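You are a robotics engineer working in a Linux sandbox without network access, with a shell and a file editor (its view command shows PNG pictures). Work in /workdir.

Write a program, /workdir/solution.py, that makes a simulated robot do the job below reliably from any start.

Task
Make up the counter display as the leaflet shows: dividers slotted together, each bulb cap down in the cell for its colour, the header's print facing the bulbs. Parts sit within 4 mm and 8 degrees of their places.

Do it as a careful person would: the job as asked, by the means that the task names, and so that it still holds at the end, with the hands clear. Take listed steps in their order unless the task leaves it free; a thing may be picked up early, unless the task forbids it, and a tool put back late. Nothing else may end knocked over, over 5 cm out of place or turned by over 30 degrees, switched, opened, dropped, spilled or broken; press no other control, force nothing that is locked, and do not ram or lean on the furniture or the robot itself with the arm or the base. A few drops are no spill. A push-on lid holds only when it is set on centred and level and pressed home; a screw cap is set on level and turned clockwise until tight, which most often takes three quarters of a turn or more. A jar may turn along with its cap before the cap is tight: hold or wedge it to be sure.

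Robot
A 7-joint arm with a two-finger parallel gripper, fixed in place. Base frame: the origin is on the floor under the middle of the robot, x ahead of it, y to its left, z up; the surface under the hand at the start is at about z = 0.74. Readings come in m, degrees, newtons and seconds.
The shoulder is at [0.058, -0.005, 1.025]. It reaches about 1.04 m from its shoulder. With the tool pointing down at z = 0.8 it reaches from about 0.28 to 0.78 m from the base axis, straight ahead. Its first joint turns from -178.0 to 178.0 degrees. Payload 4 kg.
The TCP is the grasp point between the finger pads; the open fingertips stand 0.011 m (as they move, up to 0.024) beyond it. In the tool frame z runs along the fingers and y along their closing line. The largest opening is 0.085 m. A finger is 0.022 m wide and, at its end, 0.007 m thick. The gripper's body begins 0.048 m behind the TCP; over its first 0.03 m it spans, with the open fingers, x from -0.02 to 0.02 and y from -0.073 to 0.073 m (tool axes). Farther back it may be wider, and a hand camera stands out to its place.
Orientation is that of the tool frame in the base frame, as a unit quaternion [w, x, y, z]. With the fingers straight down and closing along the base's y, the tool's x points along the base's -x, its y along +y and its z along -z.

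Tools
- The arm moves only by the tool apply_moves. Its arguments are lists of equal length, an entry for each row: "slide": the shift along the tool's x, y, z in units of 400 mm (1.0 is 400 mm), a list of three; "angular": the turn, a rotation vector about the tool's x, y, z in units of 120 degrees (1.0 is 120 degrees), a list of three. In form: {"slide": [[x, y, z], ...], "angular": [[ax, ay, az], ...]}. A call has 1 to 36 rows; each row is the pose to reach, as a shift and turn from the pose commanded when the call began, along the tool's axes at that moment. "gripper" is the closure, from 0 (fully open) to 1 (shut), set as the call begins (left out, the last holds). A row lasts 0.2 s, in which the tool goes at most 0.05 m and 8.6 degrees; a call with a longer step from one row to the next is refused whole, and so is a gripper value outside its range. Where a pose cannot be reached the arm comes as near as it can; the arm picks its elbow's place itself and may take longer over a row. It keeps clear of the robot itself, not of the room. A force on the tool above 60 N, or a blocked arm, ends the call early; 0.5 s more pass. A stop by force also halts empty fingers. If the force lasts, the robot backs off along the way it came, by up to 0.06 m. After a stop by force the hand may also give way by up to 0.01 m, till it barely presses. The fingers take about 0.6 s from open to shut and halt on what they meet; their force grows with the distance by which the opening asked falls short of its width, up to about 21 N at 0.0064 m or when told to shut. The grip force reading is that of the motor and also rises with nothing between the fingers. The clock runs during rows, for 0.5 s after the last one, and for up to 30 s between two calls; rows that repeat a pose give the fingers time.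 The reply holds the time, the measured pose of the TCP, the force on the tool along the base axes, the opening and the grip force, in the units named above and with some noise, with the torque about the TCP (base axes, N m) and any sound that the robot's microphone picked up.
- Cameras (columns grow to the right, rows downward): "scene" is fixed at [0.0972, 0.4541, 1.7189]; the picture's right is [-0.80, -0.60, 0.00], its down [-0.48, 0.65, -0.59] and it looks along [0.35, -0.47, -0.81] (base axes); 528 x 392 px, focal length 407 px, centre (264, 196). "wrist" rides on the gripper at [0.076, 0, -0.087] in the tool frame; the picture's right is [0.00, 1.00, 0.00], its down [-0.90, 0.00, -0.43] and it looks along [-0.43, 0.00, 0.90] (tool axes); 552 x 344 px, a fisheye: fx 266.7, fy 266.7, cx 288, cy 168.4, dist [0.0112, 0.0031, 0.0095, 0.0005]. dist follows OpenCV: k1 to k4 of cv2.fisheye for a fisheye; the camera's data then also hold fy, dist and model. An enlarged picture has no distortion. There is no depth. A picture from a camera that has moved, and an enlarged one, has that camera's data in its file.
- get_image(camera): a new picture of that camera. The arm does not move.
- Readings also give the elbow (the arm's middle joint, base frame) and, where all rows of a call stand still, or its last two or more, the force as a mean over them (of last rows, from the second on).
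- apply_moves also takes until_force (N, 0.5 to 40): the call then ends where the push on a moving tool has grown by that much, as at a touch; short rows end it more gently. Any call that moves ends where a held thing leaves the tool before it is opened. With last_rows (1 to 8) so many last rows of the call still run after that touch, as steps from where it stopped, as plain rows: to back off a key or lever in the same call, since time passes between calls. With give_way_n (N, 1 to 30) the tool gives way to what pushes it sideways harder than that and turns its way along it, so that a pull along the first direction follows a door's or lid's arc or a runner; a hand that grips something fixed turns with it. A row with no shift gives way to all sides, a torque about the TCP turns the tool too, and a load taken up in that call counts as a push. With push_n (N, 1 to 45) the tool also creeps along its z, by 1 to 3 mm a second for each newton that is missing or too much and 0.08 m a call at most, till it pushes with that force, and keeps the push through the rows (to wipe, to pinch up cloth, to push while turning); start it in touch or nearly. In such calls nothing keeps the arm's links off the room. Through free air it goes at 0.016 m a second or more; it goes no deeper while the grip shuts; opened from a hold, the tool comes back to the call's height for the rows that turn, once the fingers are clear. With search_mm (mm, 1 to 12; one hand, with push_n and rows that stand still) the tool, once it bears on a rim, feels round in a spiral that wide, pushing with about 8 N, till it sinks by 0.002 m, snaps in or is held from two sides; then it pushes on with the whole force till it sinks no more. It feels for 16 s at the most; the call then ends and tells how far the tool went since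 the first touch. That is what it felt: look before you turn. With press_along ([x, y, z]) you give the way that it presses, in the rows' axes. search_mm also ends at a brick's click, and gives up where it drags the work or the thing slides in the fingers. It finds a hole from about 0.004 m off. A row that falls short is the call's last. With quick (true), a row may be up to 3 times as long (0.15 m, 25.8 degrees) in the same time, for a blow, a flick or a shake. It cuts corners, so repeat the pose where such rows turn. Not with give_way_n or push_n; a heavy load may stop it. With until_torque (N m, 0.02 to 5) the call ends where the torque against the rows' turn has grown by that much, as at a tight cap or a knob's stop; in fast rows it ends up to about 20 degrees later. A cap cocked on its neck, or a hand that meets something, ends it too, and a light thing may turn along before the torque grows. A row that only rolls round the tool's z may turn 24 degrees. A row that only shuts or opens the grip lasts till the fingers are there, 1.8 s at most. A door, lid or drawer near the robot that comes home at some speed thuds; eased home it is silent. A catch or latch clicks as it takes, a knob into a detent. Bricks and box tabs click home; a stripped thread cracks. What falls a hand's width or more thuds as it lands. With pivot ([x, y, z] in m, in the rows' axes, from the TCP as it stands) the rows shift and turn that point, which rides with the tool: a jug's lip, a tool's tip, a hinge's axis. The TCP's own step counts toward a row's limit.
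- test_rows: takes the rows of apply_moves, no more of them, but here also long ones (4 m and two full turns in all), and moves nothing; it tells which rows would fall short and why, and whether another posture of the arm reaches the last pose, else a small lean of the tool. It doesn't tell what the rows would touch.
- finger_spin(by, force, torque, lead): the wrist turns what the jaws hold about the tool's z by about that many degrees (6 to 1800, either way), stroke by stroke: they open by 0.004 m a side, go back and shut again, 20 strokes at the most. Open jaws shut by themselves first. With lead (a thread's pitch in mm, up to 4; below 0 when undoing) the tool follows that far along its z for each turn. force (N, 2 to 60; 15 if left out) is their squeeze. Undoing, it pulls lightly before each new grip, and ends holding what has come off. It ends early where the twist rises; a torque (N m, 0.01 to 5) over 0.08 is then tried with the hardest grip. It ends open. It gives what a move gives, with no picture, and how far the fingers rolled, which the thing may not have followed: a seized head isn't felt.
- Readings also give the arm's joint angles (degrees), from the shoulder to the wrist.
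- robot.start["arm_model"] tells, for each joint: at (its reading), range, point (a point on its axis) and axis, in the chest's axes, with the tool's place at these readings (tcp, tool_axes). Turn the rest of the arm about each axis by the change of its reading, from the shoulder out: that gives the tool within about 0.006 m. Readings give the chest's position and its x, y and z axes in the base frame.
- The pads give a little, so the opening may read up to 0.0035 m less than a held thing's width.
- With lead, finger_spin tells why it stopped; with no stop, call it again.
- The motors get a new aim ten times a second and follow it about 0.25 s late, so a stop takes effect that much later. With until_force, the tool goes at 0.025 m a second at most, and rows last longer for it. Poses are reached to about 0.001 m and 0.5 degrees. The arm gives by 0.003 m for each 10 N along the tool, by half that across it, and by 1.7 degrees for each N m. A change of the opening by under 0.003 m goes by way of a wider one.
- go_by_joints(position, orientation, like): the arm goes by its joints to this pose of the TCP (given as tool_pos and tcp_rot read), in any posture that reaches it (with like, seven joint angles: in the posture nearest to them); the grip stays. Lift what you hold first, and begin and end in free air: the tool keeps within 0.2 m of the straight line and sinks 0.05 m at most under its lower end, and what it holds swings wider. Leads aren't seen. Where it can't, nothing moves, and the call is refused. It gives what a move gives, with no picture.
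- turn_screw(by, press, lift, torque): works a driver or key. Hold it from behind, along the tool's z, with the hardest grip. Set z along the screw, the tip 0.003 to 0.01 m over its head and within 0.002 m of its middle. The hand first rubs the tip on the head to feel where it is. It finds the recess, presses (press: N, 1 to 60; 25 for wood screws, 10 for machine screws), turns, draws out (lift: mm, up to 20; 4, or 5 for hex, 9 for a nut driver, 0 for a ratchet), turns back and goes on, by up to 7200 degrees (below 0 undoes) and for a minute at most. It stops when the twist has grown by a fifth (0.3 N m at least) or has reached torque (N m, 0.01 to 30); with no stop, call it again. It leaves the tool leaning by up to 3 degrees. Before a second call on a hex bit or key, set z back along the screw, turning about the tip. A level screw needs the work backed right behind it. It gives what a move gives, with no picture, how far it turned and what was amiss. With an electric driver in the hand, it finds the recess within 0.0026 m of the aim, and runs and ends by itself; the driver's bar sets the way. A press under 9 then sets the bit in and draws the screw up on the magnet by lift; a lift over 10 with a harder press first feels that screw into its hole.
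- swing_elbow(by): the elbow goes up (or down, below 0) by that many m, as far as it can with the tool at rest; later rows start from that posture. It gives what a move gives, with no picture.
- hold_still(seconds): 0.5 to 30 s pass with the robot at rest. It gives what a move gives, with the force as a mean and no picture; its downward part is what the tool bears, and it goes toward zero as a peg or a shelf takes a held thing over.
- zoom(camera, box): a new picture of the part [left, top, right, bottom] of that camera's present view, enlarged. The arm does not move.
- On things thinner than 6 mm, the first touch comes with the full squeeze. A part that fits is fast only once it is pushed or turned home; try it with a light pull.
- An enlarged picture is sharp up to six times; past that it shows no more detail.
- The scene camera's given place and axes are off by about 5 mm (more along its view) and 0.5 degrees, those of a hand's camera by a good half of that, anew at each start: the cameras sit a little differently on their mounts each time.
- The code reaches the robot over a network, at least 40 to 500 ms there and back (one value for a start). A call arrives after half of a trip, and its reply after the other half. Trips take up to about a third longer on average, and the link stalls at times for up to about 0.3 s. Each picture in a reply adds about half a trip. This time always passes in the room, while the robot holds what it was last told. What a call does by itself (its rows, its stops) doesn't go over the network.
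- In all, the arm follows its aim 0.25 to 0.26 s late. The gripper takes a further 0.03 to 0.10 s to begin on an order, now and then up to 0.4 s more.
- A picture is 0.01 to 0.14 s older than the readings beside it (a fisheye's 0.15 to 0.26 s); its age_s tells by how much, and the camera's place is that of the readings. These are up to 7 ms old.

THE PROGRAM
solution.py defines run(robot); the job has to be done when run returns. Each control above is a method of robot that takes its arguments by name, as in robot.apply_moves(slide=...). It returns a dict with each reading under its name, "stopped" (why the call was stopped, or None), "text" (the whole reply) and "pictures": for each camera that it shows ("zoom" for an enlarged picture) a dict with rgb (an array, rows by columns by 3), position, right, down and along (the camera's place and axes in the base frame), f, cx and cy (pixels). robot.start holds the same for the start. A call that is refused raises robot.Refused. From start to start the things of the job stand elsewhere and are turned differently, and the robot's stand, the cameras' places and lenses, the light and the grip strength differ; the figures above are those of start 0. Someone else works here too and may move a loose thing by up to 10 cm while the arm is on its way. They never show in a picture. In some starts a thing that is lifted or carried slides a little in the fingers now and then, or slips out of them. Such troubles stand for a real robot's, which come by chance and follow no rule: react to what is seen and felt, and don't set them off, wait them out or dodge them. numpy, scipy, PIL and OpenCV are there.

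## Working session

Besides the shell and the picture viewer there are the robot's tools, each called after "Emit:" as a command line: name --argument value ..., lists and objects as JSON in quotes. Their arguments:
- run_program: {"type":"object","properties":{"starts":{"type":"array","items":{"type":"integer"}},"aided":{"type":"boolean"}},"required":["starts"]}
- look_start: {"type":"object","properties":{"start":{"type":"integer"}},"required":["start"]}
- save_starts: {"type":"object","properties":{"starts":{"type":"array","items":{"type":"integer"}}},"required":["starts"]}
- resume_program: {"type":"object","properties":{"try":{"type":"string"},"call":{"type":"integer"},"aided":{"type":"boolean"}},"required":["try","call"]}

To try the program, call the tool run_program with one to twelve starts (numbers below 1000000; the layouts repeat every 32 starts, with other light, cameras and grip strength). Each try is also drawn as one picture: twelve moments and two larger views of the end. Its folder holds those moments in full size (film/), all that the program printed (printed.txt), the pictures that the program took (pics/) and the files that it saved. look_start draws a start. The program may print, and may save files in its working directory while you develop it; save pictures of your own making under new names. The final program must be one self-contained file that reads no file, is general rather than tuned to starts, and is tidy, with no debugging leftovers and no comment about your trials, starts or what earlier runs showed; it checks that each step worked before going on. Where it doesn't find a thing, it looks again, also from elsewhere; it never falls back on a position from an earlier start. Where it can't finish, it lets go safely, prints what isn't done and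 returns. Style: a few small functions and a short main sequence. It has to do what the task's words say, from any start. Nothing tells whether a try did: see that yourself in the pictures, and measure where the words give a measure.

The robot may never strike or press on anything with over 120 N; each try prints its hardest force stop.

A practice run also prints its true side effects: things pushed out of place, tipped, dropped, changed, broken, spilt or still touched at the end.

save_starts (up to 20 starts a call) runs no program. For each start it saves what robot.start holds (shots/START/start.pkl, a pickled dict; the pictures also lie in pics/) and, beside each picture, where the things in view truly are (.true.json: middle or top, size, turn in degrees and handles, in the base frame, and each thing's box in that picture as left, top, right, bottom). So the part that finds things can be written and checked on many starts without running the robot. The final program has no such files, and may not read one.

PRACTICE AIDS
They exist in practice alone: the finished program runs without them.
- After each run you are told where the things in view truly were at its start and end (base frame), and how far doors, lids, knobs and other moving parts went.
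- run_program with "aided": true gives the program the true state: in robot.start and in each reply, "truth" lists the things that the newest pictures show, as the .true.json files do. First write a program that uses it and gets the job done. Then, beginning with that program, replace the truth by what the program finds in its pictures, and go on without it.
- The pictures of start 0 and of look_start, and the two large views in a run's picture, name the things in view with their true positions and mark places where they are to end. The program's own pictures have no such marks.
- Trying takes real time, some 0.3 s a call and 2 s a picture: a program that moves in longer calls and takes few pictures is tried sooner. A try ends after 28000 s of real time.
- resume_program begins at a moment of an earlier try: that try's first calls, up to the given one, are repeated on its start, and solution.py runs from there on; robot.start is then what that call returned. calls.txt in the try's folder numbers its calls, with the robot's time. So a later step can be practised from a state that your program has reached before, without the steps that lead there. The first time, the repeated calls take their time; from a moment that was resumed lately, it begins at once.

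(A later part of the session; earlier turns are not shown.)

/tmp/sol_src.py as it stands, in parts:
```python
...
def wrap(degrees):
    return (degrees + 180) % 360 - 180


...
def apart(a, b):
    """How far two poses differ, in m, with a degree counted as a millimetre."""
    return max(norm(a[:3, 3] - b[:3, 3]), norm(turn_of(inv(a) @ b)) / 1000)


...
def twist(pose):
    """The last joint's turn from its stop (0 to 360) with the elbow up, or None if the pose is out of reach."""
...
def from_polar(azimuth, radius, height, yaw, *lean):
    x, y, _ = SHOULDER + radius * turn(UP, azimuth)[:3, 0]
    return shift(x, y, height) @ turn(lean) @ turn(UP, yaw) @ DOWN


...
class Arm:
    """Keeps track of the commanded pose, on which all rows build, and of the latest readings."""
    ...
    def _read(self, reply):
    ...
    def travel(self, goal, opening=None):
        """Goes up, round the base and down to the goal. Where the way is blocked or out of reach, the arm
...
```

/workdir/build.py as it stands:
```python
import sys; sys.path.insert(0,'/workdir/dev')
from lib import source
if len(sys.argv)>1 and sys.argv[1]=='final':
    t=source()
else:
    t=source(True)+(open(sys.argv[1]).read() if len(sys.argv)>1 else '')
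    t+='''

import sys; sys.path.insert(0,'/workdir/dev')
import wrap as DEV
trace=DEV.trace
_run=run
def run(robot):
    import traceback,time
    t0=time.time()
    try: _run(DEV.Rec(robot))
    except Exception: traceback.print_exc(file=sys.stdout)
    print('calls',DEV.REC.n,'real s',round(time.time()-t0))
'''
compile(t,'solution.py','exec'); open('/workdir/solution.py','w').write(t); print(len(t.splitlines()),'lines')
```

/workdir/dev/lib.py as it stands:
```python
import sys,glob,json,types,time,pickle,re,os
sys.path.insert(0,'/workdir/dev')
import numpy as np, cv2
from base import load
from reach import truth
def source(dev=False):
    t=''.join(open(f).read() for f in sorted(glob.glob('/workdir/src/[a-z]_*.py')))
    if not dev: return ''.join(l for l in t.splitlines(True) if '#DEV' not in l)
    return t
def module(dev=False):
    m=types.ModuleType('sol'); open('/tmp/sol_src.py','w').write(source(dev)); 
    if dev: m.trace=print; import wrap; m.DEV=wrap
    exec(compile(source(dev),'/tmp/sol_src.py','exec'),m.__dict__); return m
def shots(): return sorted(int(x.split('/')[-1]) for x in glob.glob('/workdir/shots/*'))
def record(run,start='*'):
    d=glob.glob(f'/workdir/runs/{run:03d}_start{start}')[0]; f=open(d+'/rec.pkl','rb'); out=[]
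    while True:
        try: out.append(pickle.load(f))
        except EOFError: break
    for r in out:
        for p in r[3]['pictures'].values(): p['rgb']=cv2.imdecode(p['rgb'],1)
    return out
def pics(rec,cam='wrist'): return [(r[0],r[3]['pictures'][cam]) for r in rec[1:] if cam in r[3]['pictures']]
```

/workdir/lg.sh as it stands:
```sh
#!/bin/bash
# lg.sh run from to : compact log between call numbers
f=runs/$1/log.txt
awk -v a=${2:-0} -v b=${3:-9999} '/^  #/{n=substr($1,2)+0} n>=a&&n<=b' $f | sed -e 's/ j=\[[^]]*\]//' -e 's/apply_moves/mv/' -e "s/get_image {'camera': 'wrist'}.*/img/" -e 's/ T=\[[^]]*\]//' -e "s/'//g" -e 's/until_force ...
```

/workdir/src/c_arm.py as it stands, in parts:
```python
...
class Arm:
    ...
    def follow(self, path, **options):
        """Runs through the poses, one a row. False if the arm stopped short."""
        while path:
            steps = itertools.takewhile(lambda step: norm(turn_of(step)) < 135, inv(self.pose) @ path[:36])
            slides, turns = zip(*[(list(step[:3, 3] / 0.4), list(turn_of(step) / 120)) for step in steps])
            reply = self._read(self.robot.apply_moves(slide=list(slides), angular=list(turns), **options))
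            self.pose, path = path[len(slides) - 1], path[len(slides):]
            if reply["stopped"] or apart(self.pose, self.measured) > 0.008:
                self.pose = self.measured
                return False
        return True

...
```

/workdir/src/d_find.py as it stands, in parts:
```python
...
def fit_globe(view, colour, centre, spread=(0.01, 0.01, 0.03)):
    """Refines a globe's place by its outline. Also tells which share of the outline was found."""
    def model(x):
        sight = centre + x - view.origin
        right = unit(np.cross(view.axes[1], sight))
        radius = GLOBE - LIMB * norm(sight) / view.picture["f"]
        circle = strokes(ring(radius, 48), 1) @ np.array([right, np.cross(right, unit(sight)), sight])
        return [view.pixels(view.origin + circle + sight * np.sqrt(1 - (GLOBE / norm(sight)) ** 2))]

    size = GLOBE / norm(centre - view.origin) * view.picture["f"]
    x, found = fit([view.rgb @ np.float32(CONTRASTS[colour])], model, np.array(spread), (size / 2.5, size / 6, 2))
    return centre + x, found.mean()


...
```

```bash
cd /workdir && ./lg.sh 028_start18 68 112 175; grep -h -A2 "strip fit" runs/02[5-8]*/log.txt | grep -v "^--" | grep -v "#" | grep -v GRIP | sed -e 's/np.float32//g' -e "s/{.*tilt'://" | cut -c1-150 | paste - - - | awk '{$1=$1};1' | cut -c1-250 | head -70
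```

```text
  #68 mv {rows: 5} t=192.4 p=[0.455, 0.4795, 0.8514] F=[0.0, -0.8, -0.1] w=0.0128 g=0.0  
  #69 mv {rows: 25} t=195.6 p=[0.4779, 0.4532, 0.9698] F=[-0.8, 1.3, 0.6] w=0.0128 g=0.0  out of reach, approached as far as the arm can: row 8 (row 8: joint 6, 7 at its end (
  #70 img
   tray fit [0.     0.0004 0.1682] [(17, 18), (24, 24), (24, 24), (17, 17), (137, 140)]
   card fit [ 0.0003 -0.0373] 47 63
   seated ends [0.4 0.2]
  #71 mv {rows: 18} t=197.2 p=[0.476, 0.4542, 0.9692] F=[-0.3, 0.1, 0.4] w=0.0128 g=0.1  out of reach, approached as far as the arm can: row 1 (row 1: joint 6, 7 at its end (1
  #72 img
   rack [0.64, 0.32, 0.15] 0.006324555320336764
GRIP ((-0.052000000000000005), 0, 0, 21, 180) 16.99689683857098
  #73 mv {gripper: 0.776, rows: 15} t=200.4 p=[0.4618, 0.4654, 0.97] F=[-0.5, 0.0, -0.4] w=0.0188 g=0.2  out of reach, approached as far as the arm can: row 2 (row 2: joint 6,
  #74 img
   card fit [-0.0028  1.8027] 39 40
   end 1 True -8.0 0.023396824 -0.20186629891395563
   end -1 False 3.5 0.16834335 -0.04488325491547574
   TRUE card err mm [-3.8  1.2  0. ] yaw -0.1 tilt 0
  #75 mv {uf: 4.0, rows: 36} t=206.6 p=[0.3782, 0.52, 0.9086] F=[0.2, -0.9, 0.7] w=0.0188 g=0.0  out of reach, approached as far as the arm can: row 25 (row 25: joint 7 at its
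  #76 mv {gripper: 0.776, rows: 1} t=207.5 p=[0.3783, 0.52, 0.9088] F=[-0.5, -0.1, 0.7] w=0.0188 g=0.0  
  #77 mv {rows: 5} t=208.7 p=[0.3786, 0.5181, 0.9198] F=[-1.0, 0.0, -0.5] w=0.0188 g=0.0  out of reach, approached as far as the arm can: row 2 (row 2: joint 7 at its end (1 i
  #78 mv {rows: 11} t=209.7 p=[0.3792, 0.5172, 0.9261] F=[1.5, -0.8, 0.6] w=0.0188 g=0.1  out of reach, approached as far as the arm can: row 1 (row 1: joint 7 at its end (1 i
  #79 img
   stray 0.483374 [0.4641 0.4603 0.742 ]
  #80 mv {rows: 12} t=213.3 p=[0.3795, 0.5164, 0.9321] F=[-0.7, 0.5, 0.5] w=0.0188 g=0.0  out of reach, approached as far as the arm can: row 1 (row 1: joint 7 at its end (1 i
  #81 img
   strip fit [ 0.0001 -0.0032 -0.0054  0.3549  0.2689 -0.2234] [0.5    0.     0.5833 0.    ] [np.float32(nan), np.float32(nan)]
   strip none 0.47860464
  #82 mv {rows: 21} t=215.2 p=[0.3802, 0.5149, 0.9372] F=[0.7, 0.1, 0.4] w=0.0188 g=0.0  out of reach, approached as far as the arm can: row 1 (row 1: joint 7 at its end (1 is
  #83 img
   stray 0.47567263 [0.1561 0.5026 0.742 ]
  #84 mv {rows: 23} t=219.0 p=[0.3811, 0.5137, 0.9471] F=[-0.2, -0.5, -0.2] w=0.0188 g=0.0  out of reach, approached as far as the arm can: row 1 (row 1: joint 7 at its end (1
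  #85 img
   strip fit [  0.0089   0.0104  -0.0153 -52.1685 -35.2396  -0.3862] [0.5    0.625  1.     0.0833] [np.float32(0.017329141), np.float32(0.03308636)]
   strip none 0.46465695
  #86 mv {rows: 9} t=220.9 p=[0.382, 0.5121, 0.9571] F=[0.2, -0.4, -0.7] w=0.0188 g=0.0  out of reach, approached as far as the arm can: row 1 (row 1: joint 7 at its end (1 is
  #87 img
   stray 0.48927942 [0.4643 0.4668 0.742 ]
  #88 mv {rows: 11} t=224.9 p=[0.3835, 0.5113, 0.9587] F=[0.6, -0.6, -1.3] w=0.0188 g=0.2  out of reach, approached as far as the arm can: row 1 (row 1: joint 7 at its end (1 
  #89 img
   strip fit [-0.     -0.0024 -0.002  -1.2992  1.2237 -0.3512] [0.5833 0.     0.6667 0.    ] [np.float32(0.03846383), np.float32(nan)]
   strip none 0.4693141
  #90 mv {rows: 20} t=226.9 p=[0.3834, 0.5102, 0.9586] F=[-0.6, 0.3, -0.4] w=0.0188 g=0.0  out of reach, approached as far as the arm can: row 1 (row 1: joint 7 at its end (1 
  #91 img
   rack [0.63, 0.36, 0.13] 0.0028284271247461927
GRIP ((-0.052000000000000005), 0, 0, 21, 180) 17.030482508631305
  #92 mv {gripper: 0.776, rows: 13} t=229.7 p=[0.3823, 0.5106, 0.9617] F=[-0.8, 0.2, -0.4] w=0.0188 g=0.1  out of reach, approached as far as the arm can: row 1 (row 1: joint 
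  #93 img
   card fit [-0.0025 -0.0526] 31 32
   end 1 False -5.2 0.21659681 -0.11336216330528251
   TRUE card err mm [0.3 0.8 0. ] yaw -0.1 tilt 0
  #94 mv {uf: 4.0, rows: 36} t=232.1 p=[0.3674, 0.5207, 0.945] F=[0.7, 0.3, -0.3] w=0.0188 g=0.0  out of reach, approached as far as the arm can: row 6 (row 6: joint 7 at its 
  #95 mv {gripper: 0.776, rows: 1} t=233.1 p=[0.3675, 0.5206, 0.9452] F=[1.0, 0.2, 0.1] w=0.0188 g=0.0  
  #96 mv {rows: 5} t=234.3 p=[0.3684, 0.5183, 0.9564] F=[-0.5, 0.5, 0.8] w=0.0188 g=0.1  out of reach, approached as far as the arm can: row 2 (row 2: joint 7 at its end (1 is
  #97 mv {rows: 10} t=237.1 p=[0.3632, 0.5116, 1.0213] F=[0.5, 0.5, -0.2] w=0.0188 g=0.1  
  #98 img
   stray 0.5741627 [0.4138 0.4426 0.774 ]
  #99 mv {rows: 16} t=242.9 p=[0.3973, 0.4725, 0.9986] F=[0.2, -0.3, -0.4] w=0.0188 g=0.0  out of reach, approached as far as the arm can: row 6 (row 6: joint 6, 7 at its end 
  #100 img
   strip fit [ 0.0047 -0.0034  0.0074  0.4069 -0.4657 -0.6446] [1.     1.     0.9167 0.    ] [np.float32(0.01909776), np.float32(0.15335578)]
   strip none 0.5813194
  #101 mv {rows: 18} t=244.8 p=[0.3961, 0.4732, 0.9989] F=[0.4, 0.4, -1.1] w=0.0188 g=0.0  out of reach, approached as far as the arm can: row 1 (row 1: joint 6, 7 at its end 
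  #102 img
   stray 0.40036115 [0.1652 0.4976 0.742 ]
  #103 mv {rows: 17} t=249.0 p=[0.3937, 0.4731, 0.998] F=[-0.4, 0.3, 0.9] w=0.0188 g=0.2  out of reach, approached as far as the arm can: row 1 (row 1: joint 6, 7 at its end (
  #104 img
   strip none 0.39401647
  #105 mv {rows: 10} t=250.8 p=[0.3933, 0.4721, 0.9981] F=[0.3, -1.3, 0.8] w=0.0188 g=0.1  out of reach, approached as far as the arm can: row 1 (row 1: joint 6, 7 at its end 
  #106 img
   stray 0.5784456 [0.4143 0.4428 0.774 ]
  #107 mv {rows: 11} t=255.0 p=[0.3928, 0.4712, 0.9981] F=[0.0, -0.4, 0.3] w=0.0188 g=0.0  out of reach, approached as far as the arm can: row 1 (row 1: joint 6, 7 at its end 
  #108 img
   strip fit [ 0.0042 -0.003   0.0063  0.148  -0.3009 -0.6296] [1.     0.9583 0.9167 0.    ] [np.float32(0.02688326), np.float32(0.15249076)]
   strip none 0.5969027
  #109 mv {rows: 21} t=256.9 p=[0.3917, 0.4718, 0.9974] F=[-0.1, 0.2, 0.8] w=0.0188 g=0.1  out of reach, approached as far as the arm can: row 1 (row 1: joint 6, 7 at its end 
  #110 img
   rack [0.6, 0.33, 0.12] 0.0040000000000000036
GRIP ((-0.052000000000000005), 0, 0, 21, 180) 17.028737296111075
  #111 mv {gripper: 0.776, rows: 14} t=259.6 p=[0.3851, 0.4771, 0.9956] F=[-0.1, 0.0, 0.0] w=0.0188 g=0.1  out of reach, approached as far as the arm can: row 1 (row 1: joint 
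  #112 img
   card fit [-0.0028  0.0316] 24 24
   end 1 True -4.5 0.12090023 -0.1180066838860511
   TRUE card err mm [0.8 1.  0. ] yaw -0.1 tilt 0
strip fit [-0.0028 -0.0003 0.001 -1.9166 -0.2636 0.0087] [0.9583 1. 1. 0.9583] [(0.012725592), (0.6518846)] NOTE strip 0.79 [0.557 0.398 0.759] top toward 5 slope -1.9 TRUE strip err mm [-2.4 -0.2 -2.1] 90, 'foot_top_z': [0.756, 0.758]}
strip fit [ 0.0005 0.0001 0.0007 -0.7329 0.1891 0.0194] [0.9583 1. 1. 1. ] [(0.010056555), (0.66543937)] NOTE strip 0.91 [0.556 0.399 0.759] top toward 4 slope -0.7 TRUE strip err mm [-0.7 0.7 -1.8] 90, 'foot_top_z': [0.756, 0.758]}
strip fit [ 0.0018 0.0008 -0.0018 0.1846 0.533 0.0161] [0.9167 0.5833 1. 0.75 ] [(0.010071754), (0.63212776)] NOTE strip 0.9 [0.559 0.401 0.756] top toward 2 slope 0.2 TRUE strip err mm [ 0.8 0.3 -2.2] 110, 'foot_top_z': [0.748, 0.76]}
strip fit [ 0.0004 0. 0.0176 1.6582 0.1026 -0.6758] [1. 0.0833 0.9167 0.5 ] [(0.13725504), (0.03180608)] strip none 0 strip fit [ 0.0002 -0.0023 0.0135 -0.0525 -0.531 -0.1881] [1. 0.75 1. 1. ] [(0.012813121), (0.40453577)]
NOTE strip 0.76 [0.6 0.399 0.755] top toward 2 slope -0.1 TRUE strip err mm [ 0.1 3. -2.5] 109, 'foot_top_z': [0.748, 0.759]} strip fit [ 0.0006 -0.002 0.0136 -0.3689 0.9355 -0.0784] [1. 0.7083 1. 0.75 ] [(0.014030844), (0.48723745)]
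NOTE strip 0.83 [0.61 0.394 0.756] top toward 16 slope -0.4 TRUE strip err mm [ 0.1 1.5 -2.6] 109, 'foot_top_z': [0.748, 0.759]} strip fit [ 0.0002 -0.0008 0.0232 0.9502 0.0401 -0.5938] [0.875 0.25 1. 0.5417] [(0.028783113), (0.16056275)]
strip none 0 strip fit [ 0.0089 0.0023 0.0075 4.1802 -1.8926 -0.3097] [1. 0.0833 0.9583 0.0417] [(0.11790845), (0.049099803)] strip none 0.58278936
strip fit [ 0.0004 -0. 0.0007 -0.662 -0.1158 0.0292] [0.9583 1. 1. 0.9167] [(0.011064142), (0.5789591)] NOTE strip 0.84 [0.543 0.231 0.759] top toward 12 slope -0.7 TRUE strip err mm [-1.1 0.2 -1.7] 90, 'foot_top_z': [0.756, 0.758]}
strip fit [-0.0003 -0.0022 0.0028 -0.3764 0.2792 0.0222] [1. 1. 1. 0.9583] [(0.4124534), (0.025489897)] NOTE strip 0.0 [ 0.428 -0.102 0.792] top toward -88 slope -4.7 TRUE strip err mm [ 0.7 -0.5 -2.2] 90, 'foot_top_z': [0.778, 0.803]}
strip fit [ 0.0034 0.0008 0.0009 0.4166 -0.1063 0.0336] [1. 1. 1. 1.] [(0.65265435), (0.010097027)] NOTE strip 0.87 [0.562 0.229 0.759] top toward -170 slope -0.4 TRUE strip err mm [-0.9 -0.4 -1.9] 90, 'foot_top_z': [0.756, 0.758]}
strip fit [ 0.0011 0.0021 0.0026 -0.5704 -0.1098 0.0262] [1. 1. 0.9583 1. ] [(0.4716863), (0.03066969)] NOTE strip 0.0 [ 0.427 -0.107 0.792] top toward -89 slope -4.6 TRUE strip err mm [ 0.7 0.2 -1.9] 90, 'foot_top_z': [0.778, 0.803]}
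strip fit [-0.0017 0.0004 -0.002 0.1159 0.7189 0.0225] [1. 0.75 1. 0.75] [(0.37656498), (0.011106104)] NOTE strip 0.91 [0.502 0.222 0.756] top toward 10 slope 0.1 TRUE strip err mm [ 0.4 0.2 -2. ] 111, 'foot_top_z': [0.748, 0.76]}
strip fit [-0.0045 -0.0097 0.0224 -6.257 -0.9821 -0.0807] [0.0417 0.1667 0.875 0.2083] [(0.13111275), (0.01204101)] strip none 0 strip fit [-0.0013 -0.0001 -0.0008 0.1519 0.225 0.017 ] [1. 0.375 0.9167 0.5 ] [(0.56676316), (0.015000373)]
NOTE strip 0.87 [0.065 0.671 0.757] top toward -124 slope -0.2 TRUE strip err mm [ 0.7 -0.4 -2.2] 116, 'foot_top_z': [0.748, 0.762]} strip fit [-0.0084 0.0009 0.002 -6.0088 1.3097 0.0226] [1. 1. 0.9583 1. ] [(0.35601783), (0.020937145)]
NOTE strip 0.72 [0.223 0.385 0.792] top toward 52 slope 6.0 TRUE strip err mm [ 0.4 -0.2 -2.1] 90, 'foot_top_z': [0.778, 0.803]} strip fit [ 0.006 -0.0016 0.0022 5.9251 0.9401 0.0202] [1. 1. 1. 1.] [(0.023609012), (0.40298566)]
NOTE strip 0.72 [0.217 0.379 0.792] top toward 51 slope 5.9 TRUE strip err mm [ 0.1 -0.1 -2.2] 90, 'foot_top_z': [0.777, 0.803]} strip fit [-0.0085 0.0018 0.0022 -5.6724 1.0496 0.0152] [1. 1. 1. 1.] [(0.4902436), (0.020874381)]
NOTE strip 0.75 [0.229 0.39 0.792] top toward 56 slope 5.7 TRUE strip err mm [ 0.8 0.1 -1.3] 90, 'foot_top_z': [0.778, 0.803]} strip fit [ 0.0085 -0.0005 0.0021 6.1666 0.8125 0.0202] [1. 1. 1. 1.] [(0.029768586), (0.47499076)]
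NOTE strip 0.72 [0.223 0.386 0.792] top toward 55 slope 6.2 TRUE strip err mm [ 0.7 -0. -2.1] 90, 'foot_top_z': [0.778, 0.803]} strip fit [-0.0078 0.0015 0.0025 -6.1446 1.1232 0.0142] [1. 1. 1. 1.] [(0.4789262), (0.024797052)]
NOTE strip 0.76 [0.23 0.39 0.793] top toward 56 slope 6.1 TRUE strip err mm [ 1.1 0.1 -1.6] 90, 'foot_top_z': [0.778, 0.803]} strip fit [ 0.0037 -0.0012 0.0025 5.0247 0.8347 0.0136] [1. 1. 1. 0.9583] [(0.01813671), (0.43748337)]
NOTE strip 0.73 [0.226 0.383 0.793] top toward 55 slope 5.0 TRUE strip err mm [-0.1 0. -1.5] 90, 'foot_top_z': [0.778, 0.803]} strip fit [-0.0059 0.0008 0.0024 -6.0416 1.1567 0.0137] [1. 1. 1. 1.] [(0.4252906), (0.02197659)]
NOTE strip 0.77 [0.229 0.39 0.792] top toward 56 slope 6.0 TRUE strip err mm [ 0.7 0.3 -1.5] 90, 'foot_top_z': [0.778, 0.803]} strip fit [ 0.0075 -0.001 0.0023 5.944 0.9166 0.0112] [1. 1. 1. 0.9583] [(0.015307575), (0.45874548)]
NOTE strip 0.74 [0.224 0.384 0.792] top toward 55 slope 5.9 TRUE strip err mm [ 0.5 0. -2.4] 90, 'foot_top_z': [0.778, 0.803]} strip fit [-0.007 0.0014 0.0021 -5.5408 1.0252 0.0156] [1. 1. 1. 1.] [(0.4399298), (0.021130353)]
NOTE strip 0.73 [0.228 0.389 0.792] top toward 56 slope 5.5 TRUE strip err mm [ 0.5 0.1 -2.2] 90, 'foot_top_z': [0.778, 0.803]} strip fit [ 0.0109 -0.0013 0.002 6.1459 1.9615 0.0187] [1. 1. 1. 0.9583] [(0.018470198), (0.5826138)]
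NOTE strip 0.73 [0.223 0.384 0.792] top toward 55 slope 6.1 TRUE strip err mm [ 1.5 -0.2 -2.2] 90, 'foot_top_z': [0.778, 0.803]} strip fit [-0.0089 0.0014 0.0026 -6.1474 0.8535 0.0123] [1. 0.9583 1. 0.9583] [(0.43514293), (0.020115674)]
NOTE strip 0.77 [0.229 0.39 0.793] top toward 55 slope 6.1 TRUE strip err mm [ 1. -0.3 -1.7] 90, 'foot_top_z': [0.778, 0.803]} strip fit [ 0.0089 -0.001 0.0022 5.3322 1.1094 0.0165] [1. 1. 1. 0.9583] [(0.020342052), (0.44809276)]
NOTE strip 0.73 [0.225 0.384 0.792] top toward 54 slope 5.3 TRUE strip err mm [-0.3 -0. -2.2] 90, 'foot_top_z': [0.778, 0.803]} strip fit [-0.0089 0.0016 0.0027 -6.1088 1.0244 0.013 ] [1. 1. 1. 1.] [(0.46742195), (0.024227947)]
NOTE strip 0.76 [0.229 0.39 0.793] top toward 56 slope 6.1 TRUE strip err mm [ 1.1 -0.5 -1.8] 90, 'foot_top_z': [0.778, 0.803]} strip fit [-0.0015 -0.0002 -0.0004 0.1794 0.1206 0.0081] [0.9167 0.375 1. 0.5 ] [(0.019055367), (0.617604)]
NOTE strip 0.87 [0.227 0.593 0.758] top toward 49 slope 0.2 TRUE strip err mm [ 0.3 0.3 -2.6] 116, 'foot_top_z': [0.748, 0.762]} strip fit [ 0.0011 0.0002 -0.0003 -0.2359 0.1046 0.0056] [0.9167 0.5417 1. 0.5 ] [(0.021435201), (0.6330246)]
NOTE strip 0.89 [0.553 0.397 0.758] top toward 3 slope -0.2 TRUE strip err mm [ 0.1 0.3 -2.7] 115, 'foot_top_z': [0.748, 0.761]} strip fit [-0.0047 -0.0011 0.0032 -4.2461 -0.8851 0.0217] [0.875 0.7083 1. 0.7083] [(0.016245544), (0.61622775)]
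NOTE strip 0.88 [0.542 0.396 0.761] top toward 15 slope -4.2 TRUE strip err mm [-0.2 0.2 -2.2] 108, 'foot_top_z': [0.745, 0.773]} strip fit [ 0.0066 0.0003 0.0021 4.8799 -1.1678 0.0184] [1. 0.9583 0.9583 0.9583] [(0.53189766), (0.016788155)]
NOTE strip 0.86 [0.462 0.053 0.792] top toward -90 slope -4.9 TRUE strip err mm [ 0.2 0.6 -1.1] 90, 'foot_top_z': [0.778, 0.803]} strip fit [-0.0023 -0.0003 -0.001 0.0403 0.1368 0.0037] [0.9167 0.5 1. 0.375 ] [(0.013344109), (0.551504)]
NOTE strip 0.89 [0.594 0.401 0.757] top toward 3 slope 0.0 TRUE strip err mm [ 1.1 0.4 -2. ] 115, 'foot_top_z': [0.748, 0.761]} strip fit [-0.0085 0.0013 0.0011 -4.9464 1.4786 0.0221] [1. 0.9583 0.9583 1. ] [(0.55098677), (0.039438933)]
NOTE strip 0.73 [0.454 0.036 0.791] top toward 89 slope 4.9 TRUE strip err mm [-0.2 -0.5 -1.1] 90, 'foot_top_z': [0.777, 0.803]} strip fit [ 0.0018 0.0001 -0.0002 -0.376 -0.1672 0.0171] [0.9167 0.4583 1. 0.4167] [(0.012010932), (0.5260746)]
NOTE strip 0.88 [0.539 0.229 0.758] top toward 10 slope -0.4 TRUE strip err mm [-0.5 0.3 -2.8] 117, 'foot_top_z': [0.748, 0.762]} strip fit [ 0.0062 0.001 0.0017 4.4619 -2.1672 0.0315] [1. 1. 1. 1.] [(0.40679047), (0.029439658)]
NOTE strip 0.77 [ 0.422 -0.078 0.792] top toward -92 slope -4.5 TRUE strip err mm [ 1.3 -0.9 -1.6] 90, 'foot_top_z': [0.777, 0.803]} strip fit [ 0.0024 -0.0032 0.0166 0.9823 0.1331 -0.1651] [1. 0.4583 0.9167 0.4583] [(0.61798024), (0.017191082)]
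NOTE strip 0.83 [0.555 0.227 0.759] top toward -170 slope -1.0 TRUE strip err mm [-1.3 0.2 -3.7] 117, 'foot_top_z': [0.748, 0.762]} strip fit [-0.0047 0.0009 0.0022 -4.5803 0.7425 0.0208] [0.9583 1. 1. 0.9583] [(0.43666044), (0.024697721)]
NOTE strip 0.76 [ 0.427 -0.106 0.792] top toward 94 slope 4.6 TRUE strip err mm [-1.3 0.2 -2.1] 90, 'foot_top_z': [0.778, 0.803]} strip fit [-0.0016 -0.0001 -0.0019 0.0656 0.9884 0.0182] [1. 0.625 1. 0.7917] [(0.37147248), (0.006301075)]
NOTE strip 0.88 [0.501 0.222 0.756] top toward 10 slope 0.1 TRUE strip err mm [ 0.4 0.5 -2.1] 113, 'foot_top_z': [0.748, 0.76]} strip fit [-0.0002 0.0038 0.0014 1.5534 10.6715 0.0191] [0.9583 1. 1. 0.9583] [(0.018093258), (0.29960254)]
NOTE strip 0.52 [ 0.409 -0.176 0.791] top toward 108 slope -1.5 TRUE strip err mm [-1. 0.3 -2.4] 90, 'foot_top_z': [0.788, 0.791]} strip fit [-0.0011 -0.0001 -0.0014 1.1849 1.1167 0.0085] [1. 0.625 0.9583 0.75 ] [(0.42262912), (0.008897692)]
NOTE strip 0.89 [0.46 0.218 0.757] top toward 10 slope 1.2 TRUE strip err mm [ 0.6 -0. -2.6] 112, 'foot_top_z': [0.748, 0.76]} strip fit [ 0.003 -0.0006 -0.0018 4.4927 -1.2197 0.0467] [0.875 0.9583 0.9167 0.9583] [(0.0343062), (0.25702438)]
NOTE strip 0.72 [ 0.389 -0.072 0.788] top toward -90 slope -4.5 TRUE strip err mm [ 1.4 -0.4 0.9] 90, 'foot_top_z': [0.776, 0.801]} strip fit [-0.0001 0.0003 -0.0011 0.3514 -0.0053 0.0194] [1. 0.6667 1. 0.75 ] [(0.45123804), (0.0109529495)]
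NOTE strip 0.88 [0.018 0.608 0.757] top toward 34 slope 0.4 TRUE strip err mm [ 0.3 -0.3 -2.9] 112, 'foot_top_z': [0.748, 0.76]} strip fit [ -0.0089 0.0005 0.0307 -13.2536 -6.5068 -0.0726] [0.2917 0.0417 0.7083 1. ] [(0.036213815), (0.02624771)]
strip none 0.4572807 strip fit [ 0.0021 0.0009 0.0012 2.6081 -1.0421 0.0245] [0.9167 0.9583 0.7917 0.9167] [(0.32977724), (0.024787009)] NOTE strip 0.64 [0.269 0.301 0.791] top toward -64 slope 2.6
TRUE strip err mm [ 1.1 0.7 -2.2] 90, 'foot_top_z': [0.788, 0.791]} strip fit [-0.0019 -0.0008 0.0011 -1.3863 -0.5201 0.0187] [0.9583 0.9583 0.9583 0.9583] [(0.011610687), (0.31542605)] NOTE strip 0.59 [0.287 0.293 0.791] top toward -54 slope 1.4
TRUE strip err mm [ 1.2 0.6 -2.2] 90, 'foot_top_z': [0.788, 0.791]} strip fit [-0.0002 0.0011 -0.001 0.1299 -0.2853 0.0028] [0.9167 0.5833 1. 0.5417] [(0.014597565), (0.6166893)] NOTE strip 0.85 [0.605 0.307 0.757] top toward -1 slope 0.1
TRUE strip err mm [-0.3 0.5 -3. ] 112, 'foot_top_z': [0.748, 0.76]} strip fit [ 0.0065 0.0019 0.0015 3.8183 -1.8707 0.0329] [1. 1. 0.9583 0.9583] [(0.5206276), (0.032154083)] NOTE strip 0.54 [ 0.551 -0.03 0.792] top toward -100 slope -3.8
TRUE strip err mm [ 1.2 -0.8 -1.4] 91, 'foot_top_z': [0.777, 0.803]} strip fit [ 0.0022 0. 0.0007 0.0699 -0.1546 0.0216] [1. 1. 1. 1.] [(0.76060796), (0.016018212)] NOTE strip 0.89 [0.618 0.309 0.759] top toward 174 slope -0.1
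TRUE strip err mm [ 0.1 -0.3 -1.7] 90, 'foot_top_z': [0.756, 0.758]} strip fit [0.0062 0.0017 0.0019 4.6473 0.3035 0.0214] [0.9583 1. 0.9167 1. ] [(0.51791716), (0.011747003)] NOTE strip 0.6 [ 0.551 -0.045 0.792] top toward -89 slope -4.6
TRUE strip err mm [ 0.6 -0.6 -1.9] 90, 'foot_top_z': [0.778, 0.803]} strip fit [-0.0006 -0.0038 0.0159 -0.2086 2.7533 -0.3727] [0.8333 0.375 1. 0.3333] [(0.013348207), (0.20530778)] strip none 0.6466355
strip fit [ 0.0015 -0.0036 0.0151 0.1838 2.873 -0.3694] [0.875 0.3333 1. 0.4167] [(0.013072044), (0.1958892)] strip none 0.652575 strip fit [-0.0002 -0.0001 0.0003 -0.3242 0.1772 0.0061] [0.9167 0.4167 1. 0.5 ] [(0.014259785), (0.6015865)]
NOTE strip 0.88 [0.08 0.694 0.758] top toward 56 slope -0.3 TRUE strip err mm [-0.8 0.4 -3.3] 118, 'foot_top_z': [0.748, 0.762]} strip fit [-0.0076 0.001 0.0017 -5.1386 1.6101 0.0232] [1. 0.9583 0.9583 1. ] [(0.43734515), (0.024191588)]
NOTE strip 0.73 [0.219 0.381 0.792] top toward 64 slope 5.1 TRUE strip err mm [ 0.2 0.4 -1.7] 91, 'foot_top_z': [0.777, 0.803]} strip fit [ 0.0074 -0.0008 0.002 5.6496 0.8324 0.0155] [1. 1. 1. 1.] [(0.01998654), (0.4504759)]
NOTE strip 0.73 [0.219 0.382 0.792] top toward 65 slope 5.6 TRUE strip err mm [ 0.1 0.1 -2. ] 91, 'foot_top_z': [0.777, 0.803]} strip fit [-0.0072 0.001 0.0024 -5.8292 1.9903 0.0149] [1. 1. 1. 1.] [(0.46481228), (0.024430066)]
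NOTE strip 0.73 [0.23 0.391 0.792] top toward 56 slope 5.8 TRUE strip err mm [ 0.5 0.3 -1.5] 90, 'foot_top_z': [0.778, 0.803]} strip fit [-0.0011 -0.0001 0.0008 -0.2113 0.6013 0.0337] [1. 1. 1. 0.9583] [(0.55620193), (0.009795189)]
NOTE strip 0.87 [0.087 0.706 0.759] top toward -127 slope 0.2 TRUE strip err mm [ 0.7 -0.5 -1.8] 90, 'foot_top_z': [0.756, 0.758]} strip fit [-0.007 0.002 0.0023 -5.8556 1.5359 0.0156] [0.9583 1. 0.9583 1. ] [(0.49158606), (0.03189081)]
NOTE strip 0.73 [0.228 0.39 0.792] top toward 55 slope 5.8 TRUE strip err mm [ 0.1 -0.2 -2.3] 90, 'foot_top_z': [0.778, 0.803]} strip fit [ 0.0001 -0.0039 0.0158 -0.5059 -2.8421 -0.361 ] [0.875 0.3333 1. 0.375 ] [(0.030816674), (0.16215196)]
strip none 0.6562039 strip fit [ 0.0017 -0.0031 0.0155 0.0503 -2.7012 -0.3485] [0.875 0.375 1. 0.3333] [(0.029288352), (0.19243227)] strip none 0.67571175
strip fit [ 0.0012 -0.0022 0.0156 0.4948 -2.639 -0.3605] [0.875 0.375 1. 0.375] [(0.034659803), (0.16189164)] strip none 0.66228867 strip fit [-0.0003 -0.0032 0.0157 -0.4597 -2.859 -0.3512] [0.875 0.375 1. 0.3333] [(0.036121234), (0.17999974)]
strip none 0.6737439 strip fit [-0.0004 -0.0031 0.016 0.4143 -2.6383 -0.3676] [0.875 0.375 1. 0.375] [(0.022530928), (0.17255796)] strip none 0.65728825
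strip fit [ 0.0014 -0.0034 0.0157 -0.6734 -2.9086 -0.349 ] [0.875 0.375 1. 0.375] [(0.035046235), (0.16697396)] strip none 0.67081857 strip fit [-0.0005 -0.0027 0.0158 0.1261 -2.7008 -0.3637] [0.875 0.375 1. 0.375] [(0.037596703), (0.17003101)]
strip none 0.66183424 strip fit [-0.0002 -0.0032 0.016 -0.3479 -2.8354 -0.3506] [0.875 0.375 1. 0.3333] [(0.028841361), (0.17709887)] strip none 0.6746491
strip fit [-0.0023 -0.0003 -0.0019 -0.19 0.0688 0.011 ] [0.9167 0.4583 1. 0.375 ] [(0.019973636), (0.61398816)] NOTE strip 0.87 [0.227 0.595 0.756] top toward 49 slope -0.2 TRUE strip err mm [-0.1 0.3 -2.1] 113, 'foot_top_z': [0.748, 0.761]}
strip fit [-0.0051 -0.0011 0.0014 -4.9247 0.1015 0.0085] [1. 0.9167 1. 1. ] [(0.6618982), (0.012842625)] NOTE strip 0.66 [0.474 0.457 0.791] top toward -127 slope 4.9 TRUE strip err mm [-1.5 -0. -1.3] 91, 'foot_top_z': [0.777, 0.803]}
strip fit [ 0.0001 -0.0032 -0.0054 0.3549 0.2689 -0.2234] [0.5 0. 0.5833 0. ] [(nan), (nan)] strip none 0.47860464 strip fit [ 0.0089 0.0104 -0.0153 -52.1685 -35.2396 -0.3862] [0.5 0.625 1. 0.0833] [(0.017329141), (0.03308636)]
strip none 0.46465695 strip fit [-0. -0.0024 -0.002 -1.2992 1.2237 -0.3512] [0.5833 0. 0.6667 0. ] [(0.03846383), (nan)] strip none 0.4693141
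strip fit [ 0.0047 -0.0034 0.0074 0.4069 -0.4657 -0.6446] [1. 1. 0.9167 0. ] [(0.01909776), (0.15335578)] strip none 0.5813194 strip fit [ 0.0042 -0.003 0.0063 0.148 -0.3009 -0.6296] [1. 0.9583 0.9167 0. ] [(0.02688326), (0.15249076)]
strip none 0.5969027 strip fit [ 0.0016 -0.0009 0.0158 -0.9225 0.024 -0.6336] [1. 1. 0.9167 0.9167] [(0.020107105), (0.14396375)] strip none 0.56994414
strip fit [ 0.0016 -0.0004 0.0152 -0.6221 -1.0291 -0.6315] [1. 1. 0.9167 0.875 ] [(0.024997324), (0.16706237)] strip none 0.57515943 strip fit [ 0.0018 -0.0006 0.0144 0.3044 -0.383 -0.6293] [1. 1. 0.9167 1. ] [(0.03114383), (0.14290765)]
strip none 0.5832622 strip fit [ 0.0009 -0.0004 0.0154 -0.935 0.0652 -0.6295] [1. 1. 0.9167 1. ] [(0.038661003), (0.13741912)] strip none 0.5534771
strip fit [ 0.0002 0.0002 0.0153 -0.5162 -0.1136 -0.6329] [1. 1. 0.9167 1. ] [(0.036107004), (0.15759999)] strip none 0.5645565 strip fit [ 0.0018 -0.0006 0.0147 0.1054 -0.294 -0.6309] [1. 1. 0.9167 1. ] [(0.01649654), (0.14233924)]
```

```bash
cd /workdir && awk '/^  #/{n=substr($1,2)+0} n>=33&&n<=79' runs/028_start18/log.txt | grep "j=\[[-0-9]" | sed -e 's/apply_moves//' -e 's/ t=.* p=/ p=/' -e 's/ F=.* j=/ j=/' | cut -c1-110; grep -c "out of reach" runs/027*/log.txt runs/020*/log.txt; grep -h "out of reach" runs/027*/log.txt runs/020*/log.txt | sed -e 's/apply_moves//' -e 's/ t=.* p=/ p=/' -e 's/ F=.* j=/ j=/' -e 's/out of reach, approached as far as the arm can://' | cut -c1-220 | head -20
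```

```text
  #33  {'gripper': 0.635, 'rows': 20} p=[0.299, 0.5007, 0.8098] j=[60, 42, -21, 104, 66, 34, 7]  
  #34  {'until_force': 3.0, 'rows': 14} p=[0.3133, 0.5094, 0.7735] j=[61, 47, -18, 102, 71, 31, 4]  
  #35  {'gripper': 1.0, 'rows': 1} p=[0.3144, 0.5103, 0.7762] j=[60, 47, -18, 102, 71, 30, 3]  
  #36  {'rows': 8} p=[0.3133, 0.5093, 0.8088] j=[58, 44, -22, 102, 65, 34, 10]  
  #37  {'rows': 21} p=[0.3593, 0.5264, 0.9699] j=[49, 39, -17, 68, 6, 66, -52]  
  #38  {'rows': 12} p=[0.3799, 0.5319, 0.872] j=[49, 50, -7, 64, -9, 65, -93]  
  #40  {'until_force': 3.0, 'rows': 11} p=[0.3798, 0.5319, 0.8352] j=[49, 52, -7, 66, -9, 61, -92] stopped in 
  #41  {'rows': 7} p=[0.3854, 0.5376, 0.8357] j=[51, 78, -10, 11, -6, 110, -100]  out of reach, approached as 
  #42  {'gripper': 0.588, 'rows': 1} p=[0.3854, 0.5375, 0.8356] j=[51, 78, -10, 11, -6, 110, -100]  
  #43  {'rows': 5} p=[0.3885, 0.5378, 0.8582] j=[51, 81, -36, 1, 19, 116, -101]  out of reach, approached as f
  #44  {'rows': 19} p=[0.4446, 0.4279, 0.929] j=[26, 50, -50, 66, 37, 79, -25]  
  #46  {'gripper': 0.635, 'rows': 19} p=[0.4279, 0.4404, 0.9695] j=[33, 27, -22, 93, 11, 39, -144]  
  #47  {'gripper': 0.635, 'rows': 25} p=[0.3426, 0.3638, 0.9694] j=[111, 49, 108, 130, -86, 73, -176]  out of 
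  #48  {'until_force': 4.0, 'rows': 36} p=[0.4124, 0.457, 0.8351] j=[88, 53, 60, 124, -127, 53, -159]  
  #49  {'until_force': 4.0, 'rows': 9} p=[0.4285, 0.4808, 0.8023] j=[84, 58, 52, 120, -136, 52, -156]  
  #50  {'gripper': 0.788, 'rows': 1} p=[0.4285, 0.4809, 0.8037] j=[84, 58, 52, 120, -136, 52, -156]  
  #51  {'rows': 4} p=[0.4284, 0.4808, 0.8036] j=[84, 58, 52, 120, -136, 52, -156]  
  #52  {'gripper': 0.841, 'rows': 1} p=[0.4291, 0.4814, 0.8051] j=[84, 57, 52, 120, -136, 52, -156]  
  #53  {'rows': 4} p=[0.4295, 0.4824, 0.8049] j=[84, 57, 52, 120, -135, 51, -157]  
  #54  {'gripper': 0.894, 'rows': 1} p=[0.4302, 0.483, 0.8059] j=[84, 57, 52, 120, -136, 52, -156]  
  #55  {'rows': 4} p=[0.4305, 0.4833, 0.8057] j=[84, 57, 52, 120, -135, 51, -157]  
  #56  {'gripper': 0.941, 'rows': 1} p=[0.4309, 0.4847, 0.8064] j=[84, 57, 52, 120, -135, 51, -157]  
  #57  {'rows': 4} p=[0.4314, 0.4841, 0.8064] j=[84, 57, 52, 119, -135, 51, -157]  
  #58  {'rows': 9} p=[0.4404, 0.4955, 0.8145] j=[32, 62, -43, 62, -145, -67, -107]  
  #59  {'until_force': 4.0, 'rows': 4} p=[0.4438, 0.4964, 0.8334] j=[32, 61, -44, 60, -145, -70, -106]  
  #60  {'gripper': 1.0, 'rows': 1} p=[0.4438, 0.4963, 0.8329] j=[32, 61, -44, 60, -145, -70, -106]  
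  #61  {'rows': 7} p=[0.4431, 0.4964, 0.8632] j=[32, 59, -45, 58, -146, -73, -106]  
  #62  {'rows': 20} p=[0.4487, 0.4879, 0.9697] j=[31, 60, -67, 47, -130, -94, 21]  
  #63  {'rows': 22} p=[0.4547, 0.4786, 0.8671] j=[26, 72, -80, 59, -111, -91, 143]  
  #65  {'until_force': 4.0, 'rows': 9} p=[0.4558, 0.4794, 0.8239] j=[26, 75, -78, 61, -109, -87, 142]  
  #66  {'until_force': 5.0, 'rows': 9} p=[0.4556, 0.4797, 0.801] j=[26, 76, -77, 62, -108, -85, 141] stopped i
  #67  {'gripper': 0.847, 'rows': 1} p=[0.4554, 0.4797, 0.801] j=[26, 76, -77, 62, -108, -85, 141]  
  #68  {'rows': 5} p=[0.455, 0.4795, 0.8514] j=[26, 72, -79, 60, -111, -89, 143]  
  #69  {'rows': 25} p=[0.4779, 0.4532, 0.9698] j=[28, 77, -115, 50, -84, -117, 175]  out of reach, approached 
  #71  {'rows': 18} p=[0.476, 0.4542, 0.9692] j=[28, 77, -115, 50, -84, -117, 176]  out of reach, approached a
  #73  {'gripper': 0.776, 'rows': 15} p=[0.4618, 0.4654, 0.97] j=[29, 77, -117, 53, -83, -118, 175]  out of re
  #75  {'until_force': 4.0, 'rows': 36} p=[0.3782, 0.52, 0.9086] j=[33, 80, -108, 69, -85, -107, 176]  out of 
  #76  {'gripper': 0.776, 'rows': 1} p=[0.3783, 0.52, 0.9088] j=[33, 80, -108, 69, -85, -107, 176]  
  #77  {'rows': 5} p=[0.3786, 0.5181, 0.9198] j=[33, 80, -109, 69, -85, -109, 176]  out of reach, approached a
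  #78  {'rows': 11} p=[0.3792, 0.5172, 0.9261] j=[33, 79, -109, 68, -86, -109, 175]  out of reach, approached 
runs/027_start22/log.txt:0
runs/027_start23/log.txt:0
runs/027_start25/log.txt:0
runs/027_start26/log.txt:0
runs/027_start27/log.txt:1
runs/027_start28/log.txt:0
runs/027_start29/log.txt:0
runs/027_start30/log.txt:0
runs/027_start31/log.txt:0
runs/020_start1/log.txt:0
runs/020_start16/log.txt:0
runs/020_start17/log.txt:0
runs/020_start18/log.txt:0
runs/020_start19/log.txt:0
runs/020_start20/log.txt:0
runs/020_start21/log.txt:0
runs/020_start7/log.txt:0
  #24  {'rows': 5} p=[0.1076, 0.6765, 1.0011] j=[86, 66, 24, 2, -23, 112, -132]   row 2 (row 2: joint 4 at its end (1 is at the shoulder); short by 0.003 m and 0.0 degrees)
```

```bash
cd /workdir && cat > dev/x_flip.py <<'EOF'


def run(robot):
    arm = Arm(robot)
    def go(pose, like):
        try:
            r = robot.go_by_joints(position=list(pose[:3, 3]), orientation=list(np.roll(Rotation.from_matrix(pose[:3, :3]).as_quat(), 1)), like=like)
            arm._read(r); arm.pose = arm.measured
            print('ok', np.round(like), '->', np.round(arm.joints), r['clock'], r['stopped'], apart(pose, arm.measured), r['text'][-200:].replace('\n', ' | '))
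        except robot.Refused as e:
            print('refused', np.round(like), e)
    for radius, z, az, tw in ((0.32, 1.15, 20, 90), (0.42, 1.1, 40, 300), (0.5, 1.0, 0, 200)):
        pose = from_polar(az, radius, z, az + tw, 0, 0)
        arm.travel(pose); print(np.round(arm.joints), twist(pose))
        go(pose, [az, 30, 0, 70, -170, -80, wrap(tw)])
        go(pose, [az, 30, 0, 70, 0, 80, tw - 180])
    pose = from_polar(30, 0.55, 0.97, 30 + 100, 0, 0)
    go(pose, [30, 60, -45, 58, -146, -73, 100])
    go(from_polar(30, 0.32, 1.15, 30 + 180, 0, 0), [30, 30, 0, 70, 0, 80, 0])
EOF
python build.py dev/x_flip.py
```

```text
1420 lines
```

Emit:
run_program --starts '[18]' --aided true

```text
start 18: the program ran to its end; ended at 0 s after 0 calls; force stops 0; side effects: none; picture: runs/029_start18/film.png
truly, at the start (base frame, m): display tray middle [0.438, 0.421, 0.769], turned 46.0 degrees; long divider middle [0.217, 0.582, 0.761], turned -41.0 degrees; long divider middle [0.244, 0.613, 0.761], turned -41.0 degrees; short divider middle [0.135, 0.486, 0.761], turned -41.0 degrees; short divider middle [0.162, 0.518, 0.761], turned -41.0 degrees; short divider middle [0.189, 0.55, 0.761], turned -41.0 degrees; header card middle [0.27, 0.644, 0.823], turned -41.0 degrees; yellow party bulb middle [0.676, 0.062, 0.776], turned -101.0 degrees; blue party bulb middle [0.657, 0.378, 0.776], turned 124.0 degrees; green party bulb middle [0.587, 0.029, 0.776], turned -109.0 degrees; red party bulb middle [0.238, 0.297, 0.776], turned -70.0 degrees; blue party bulb middle [0.573, 0.169, 0.78], turned -45.0 degrees; green party bulb middle [0.489, 0.048, 0.776], turned -83.0 degrees; red party bulb middle [0.431, 0.115, 0.776], turned 98.0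 degrees; yellow party bulb middle [0.306, 0.254, 0.776], turned 79.0 degrees; green party bulb middle [0.354, 0.198, 0.776], turned -139.0 degrees
truly, at the end (base frame, m): display tray middle [0.438, 0.421, 0.769], turned 46.0 degrees; long divider middle [0.217, 0.582, 0.761], turned -41.0 degrees; long divider middle [0.244, 0.613, 0.761], turned -41.0 degrees; short divider middle [0.135, 0.486, 0.761], turned -41.0 degrees; short divider middle [0.162, 0.518, 0.761], turned -41.0 degrees; short divider middle [0.189, 0.55, 0.761], turned -41.0 degrees; header card middle [0.27, 0.644, 0.823], turned -41.0 degrees; yellow party bulb middle [0.676, 0.062, 0.776], turned -101.0 degrees; blue party bulb middle [0.657, 0.378, 0.776], turned 124.0 degrees; green party bulb middle [0.587, 0.029, 0.776], turned -109.0 degrees; red party bulb middle [0.238, 0.297, 0.776], turned -70.0 degrees; blue party bulb middle [0.573, 0.169, 0.78], turned -45.0 degrees; green party bulb middle [0.489, 0.048, 0.776], turned -83.0 degrees; red party bulb middle [0.431, 0.115, 0.776], turned 98.0 degrees; yellow party bulb middle [0.306, 0.254, 0.776], turned 79.0 degrees; green party bulb middle [0.354, 0.198, 0.776], turned -139.0 degrees
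Traceback (most recent call last):
  File "solution.py", line 1418, in run
    try: _run(DEV.Rec(robot))
         ~~~~^^^^^^^^^^^^^^^^
  File "solution.py", line 1402, in run
    pose = from_polar(az, radius, z, az + tw, 0, 0)
  File "solution.py", line 340, in from_polar
    return shift(x, y, height) @ turn(lean) @ turn(UP, yaw) @ DOWN
                                 ~~~~^^^^^^
  File "solution.py", line 73, in turn
    pose[:3, :3] = cv2.Rodrigues(np.asarray(axis, float) * np.radians(degrees))[0]
                   ~~~~~~~~~~~~~^^^^^^^^^^^^^^^^^^^^^^^^^^^^^^^^^^^^^^^^^^^^^^^
cv2.error: OpenCV(4.12.0) /io/opencv/modules/calib3d/src/calibration_base.cpp:131: error: (-2:Unspecified error) in function 'void cv::Rodrigues(cv::InputArray, cv::OutputArray, cv::OutputArray)'
> Input matrix must be 1x3 or 3x1 for a rotation vector, or 3x3 for a rotation matrix:
>     '((srcSz == Size(3, 1) || srcSz == Size(1, 3)) && srccn == 1) || (srcSz == Size(1, 1) && srccn == 3) || (srcSz == Size(3, 3) && srccn == 1)'
> where
>     'srcSz' is [1 x 2]

calls 0 real s 0
```

```bash
cd /workdir && sed -i 's/, 0, 0)/, 0, 0, 0)/' dev/x_flip.py && python build.py dev/x_flip.py
```

```text
1420 lines
```

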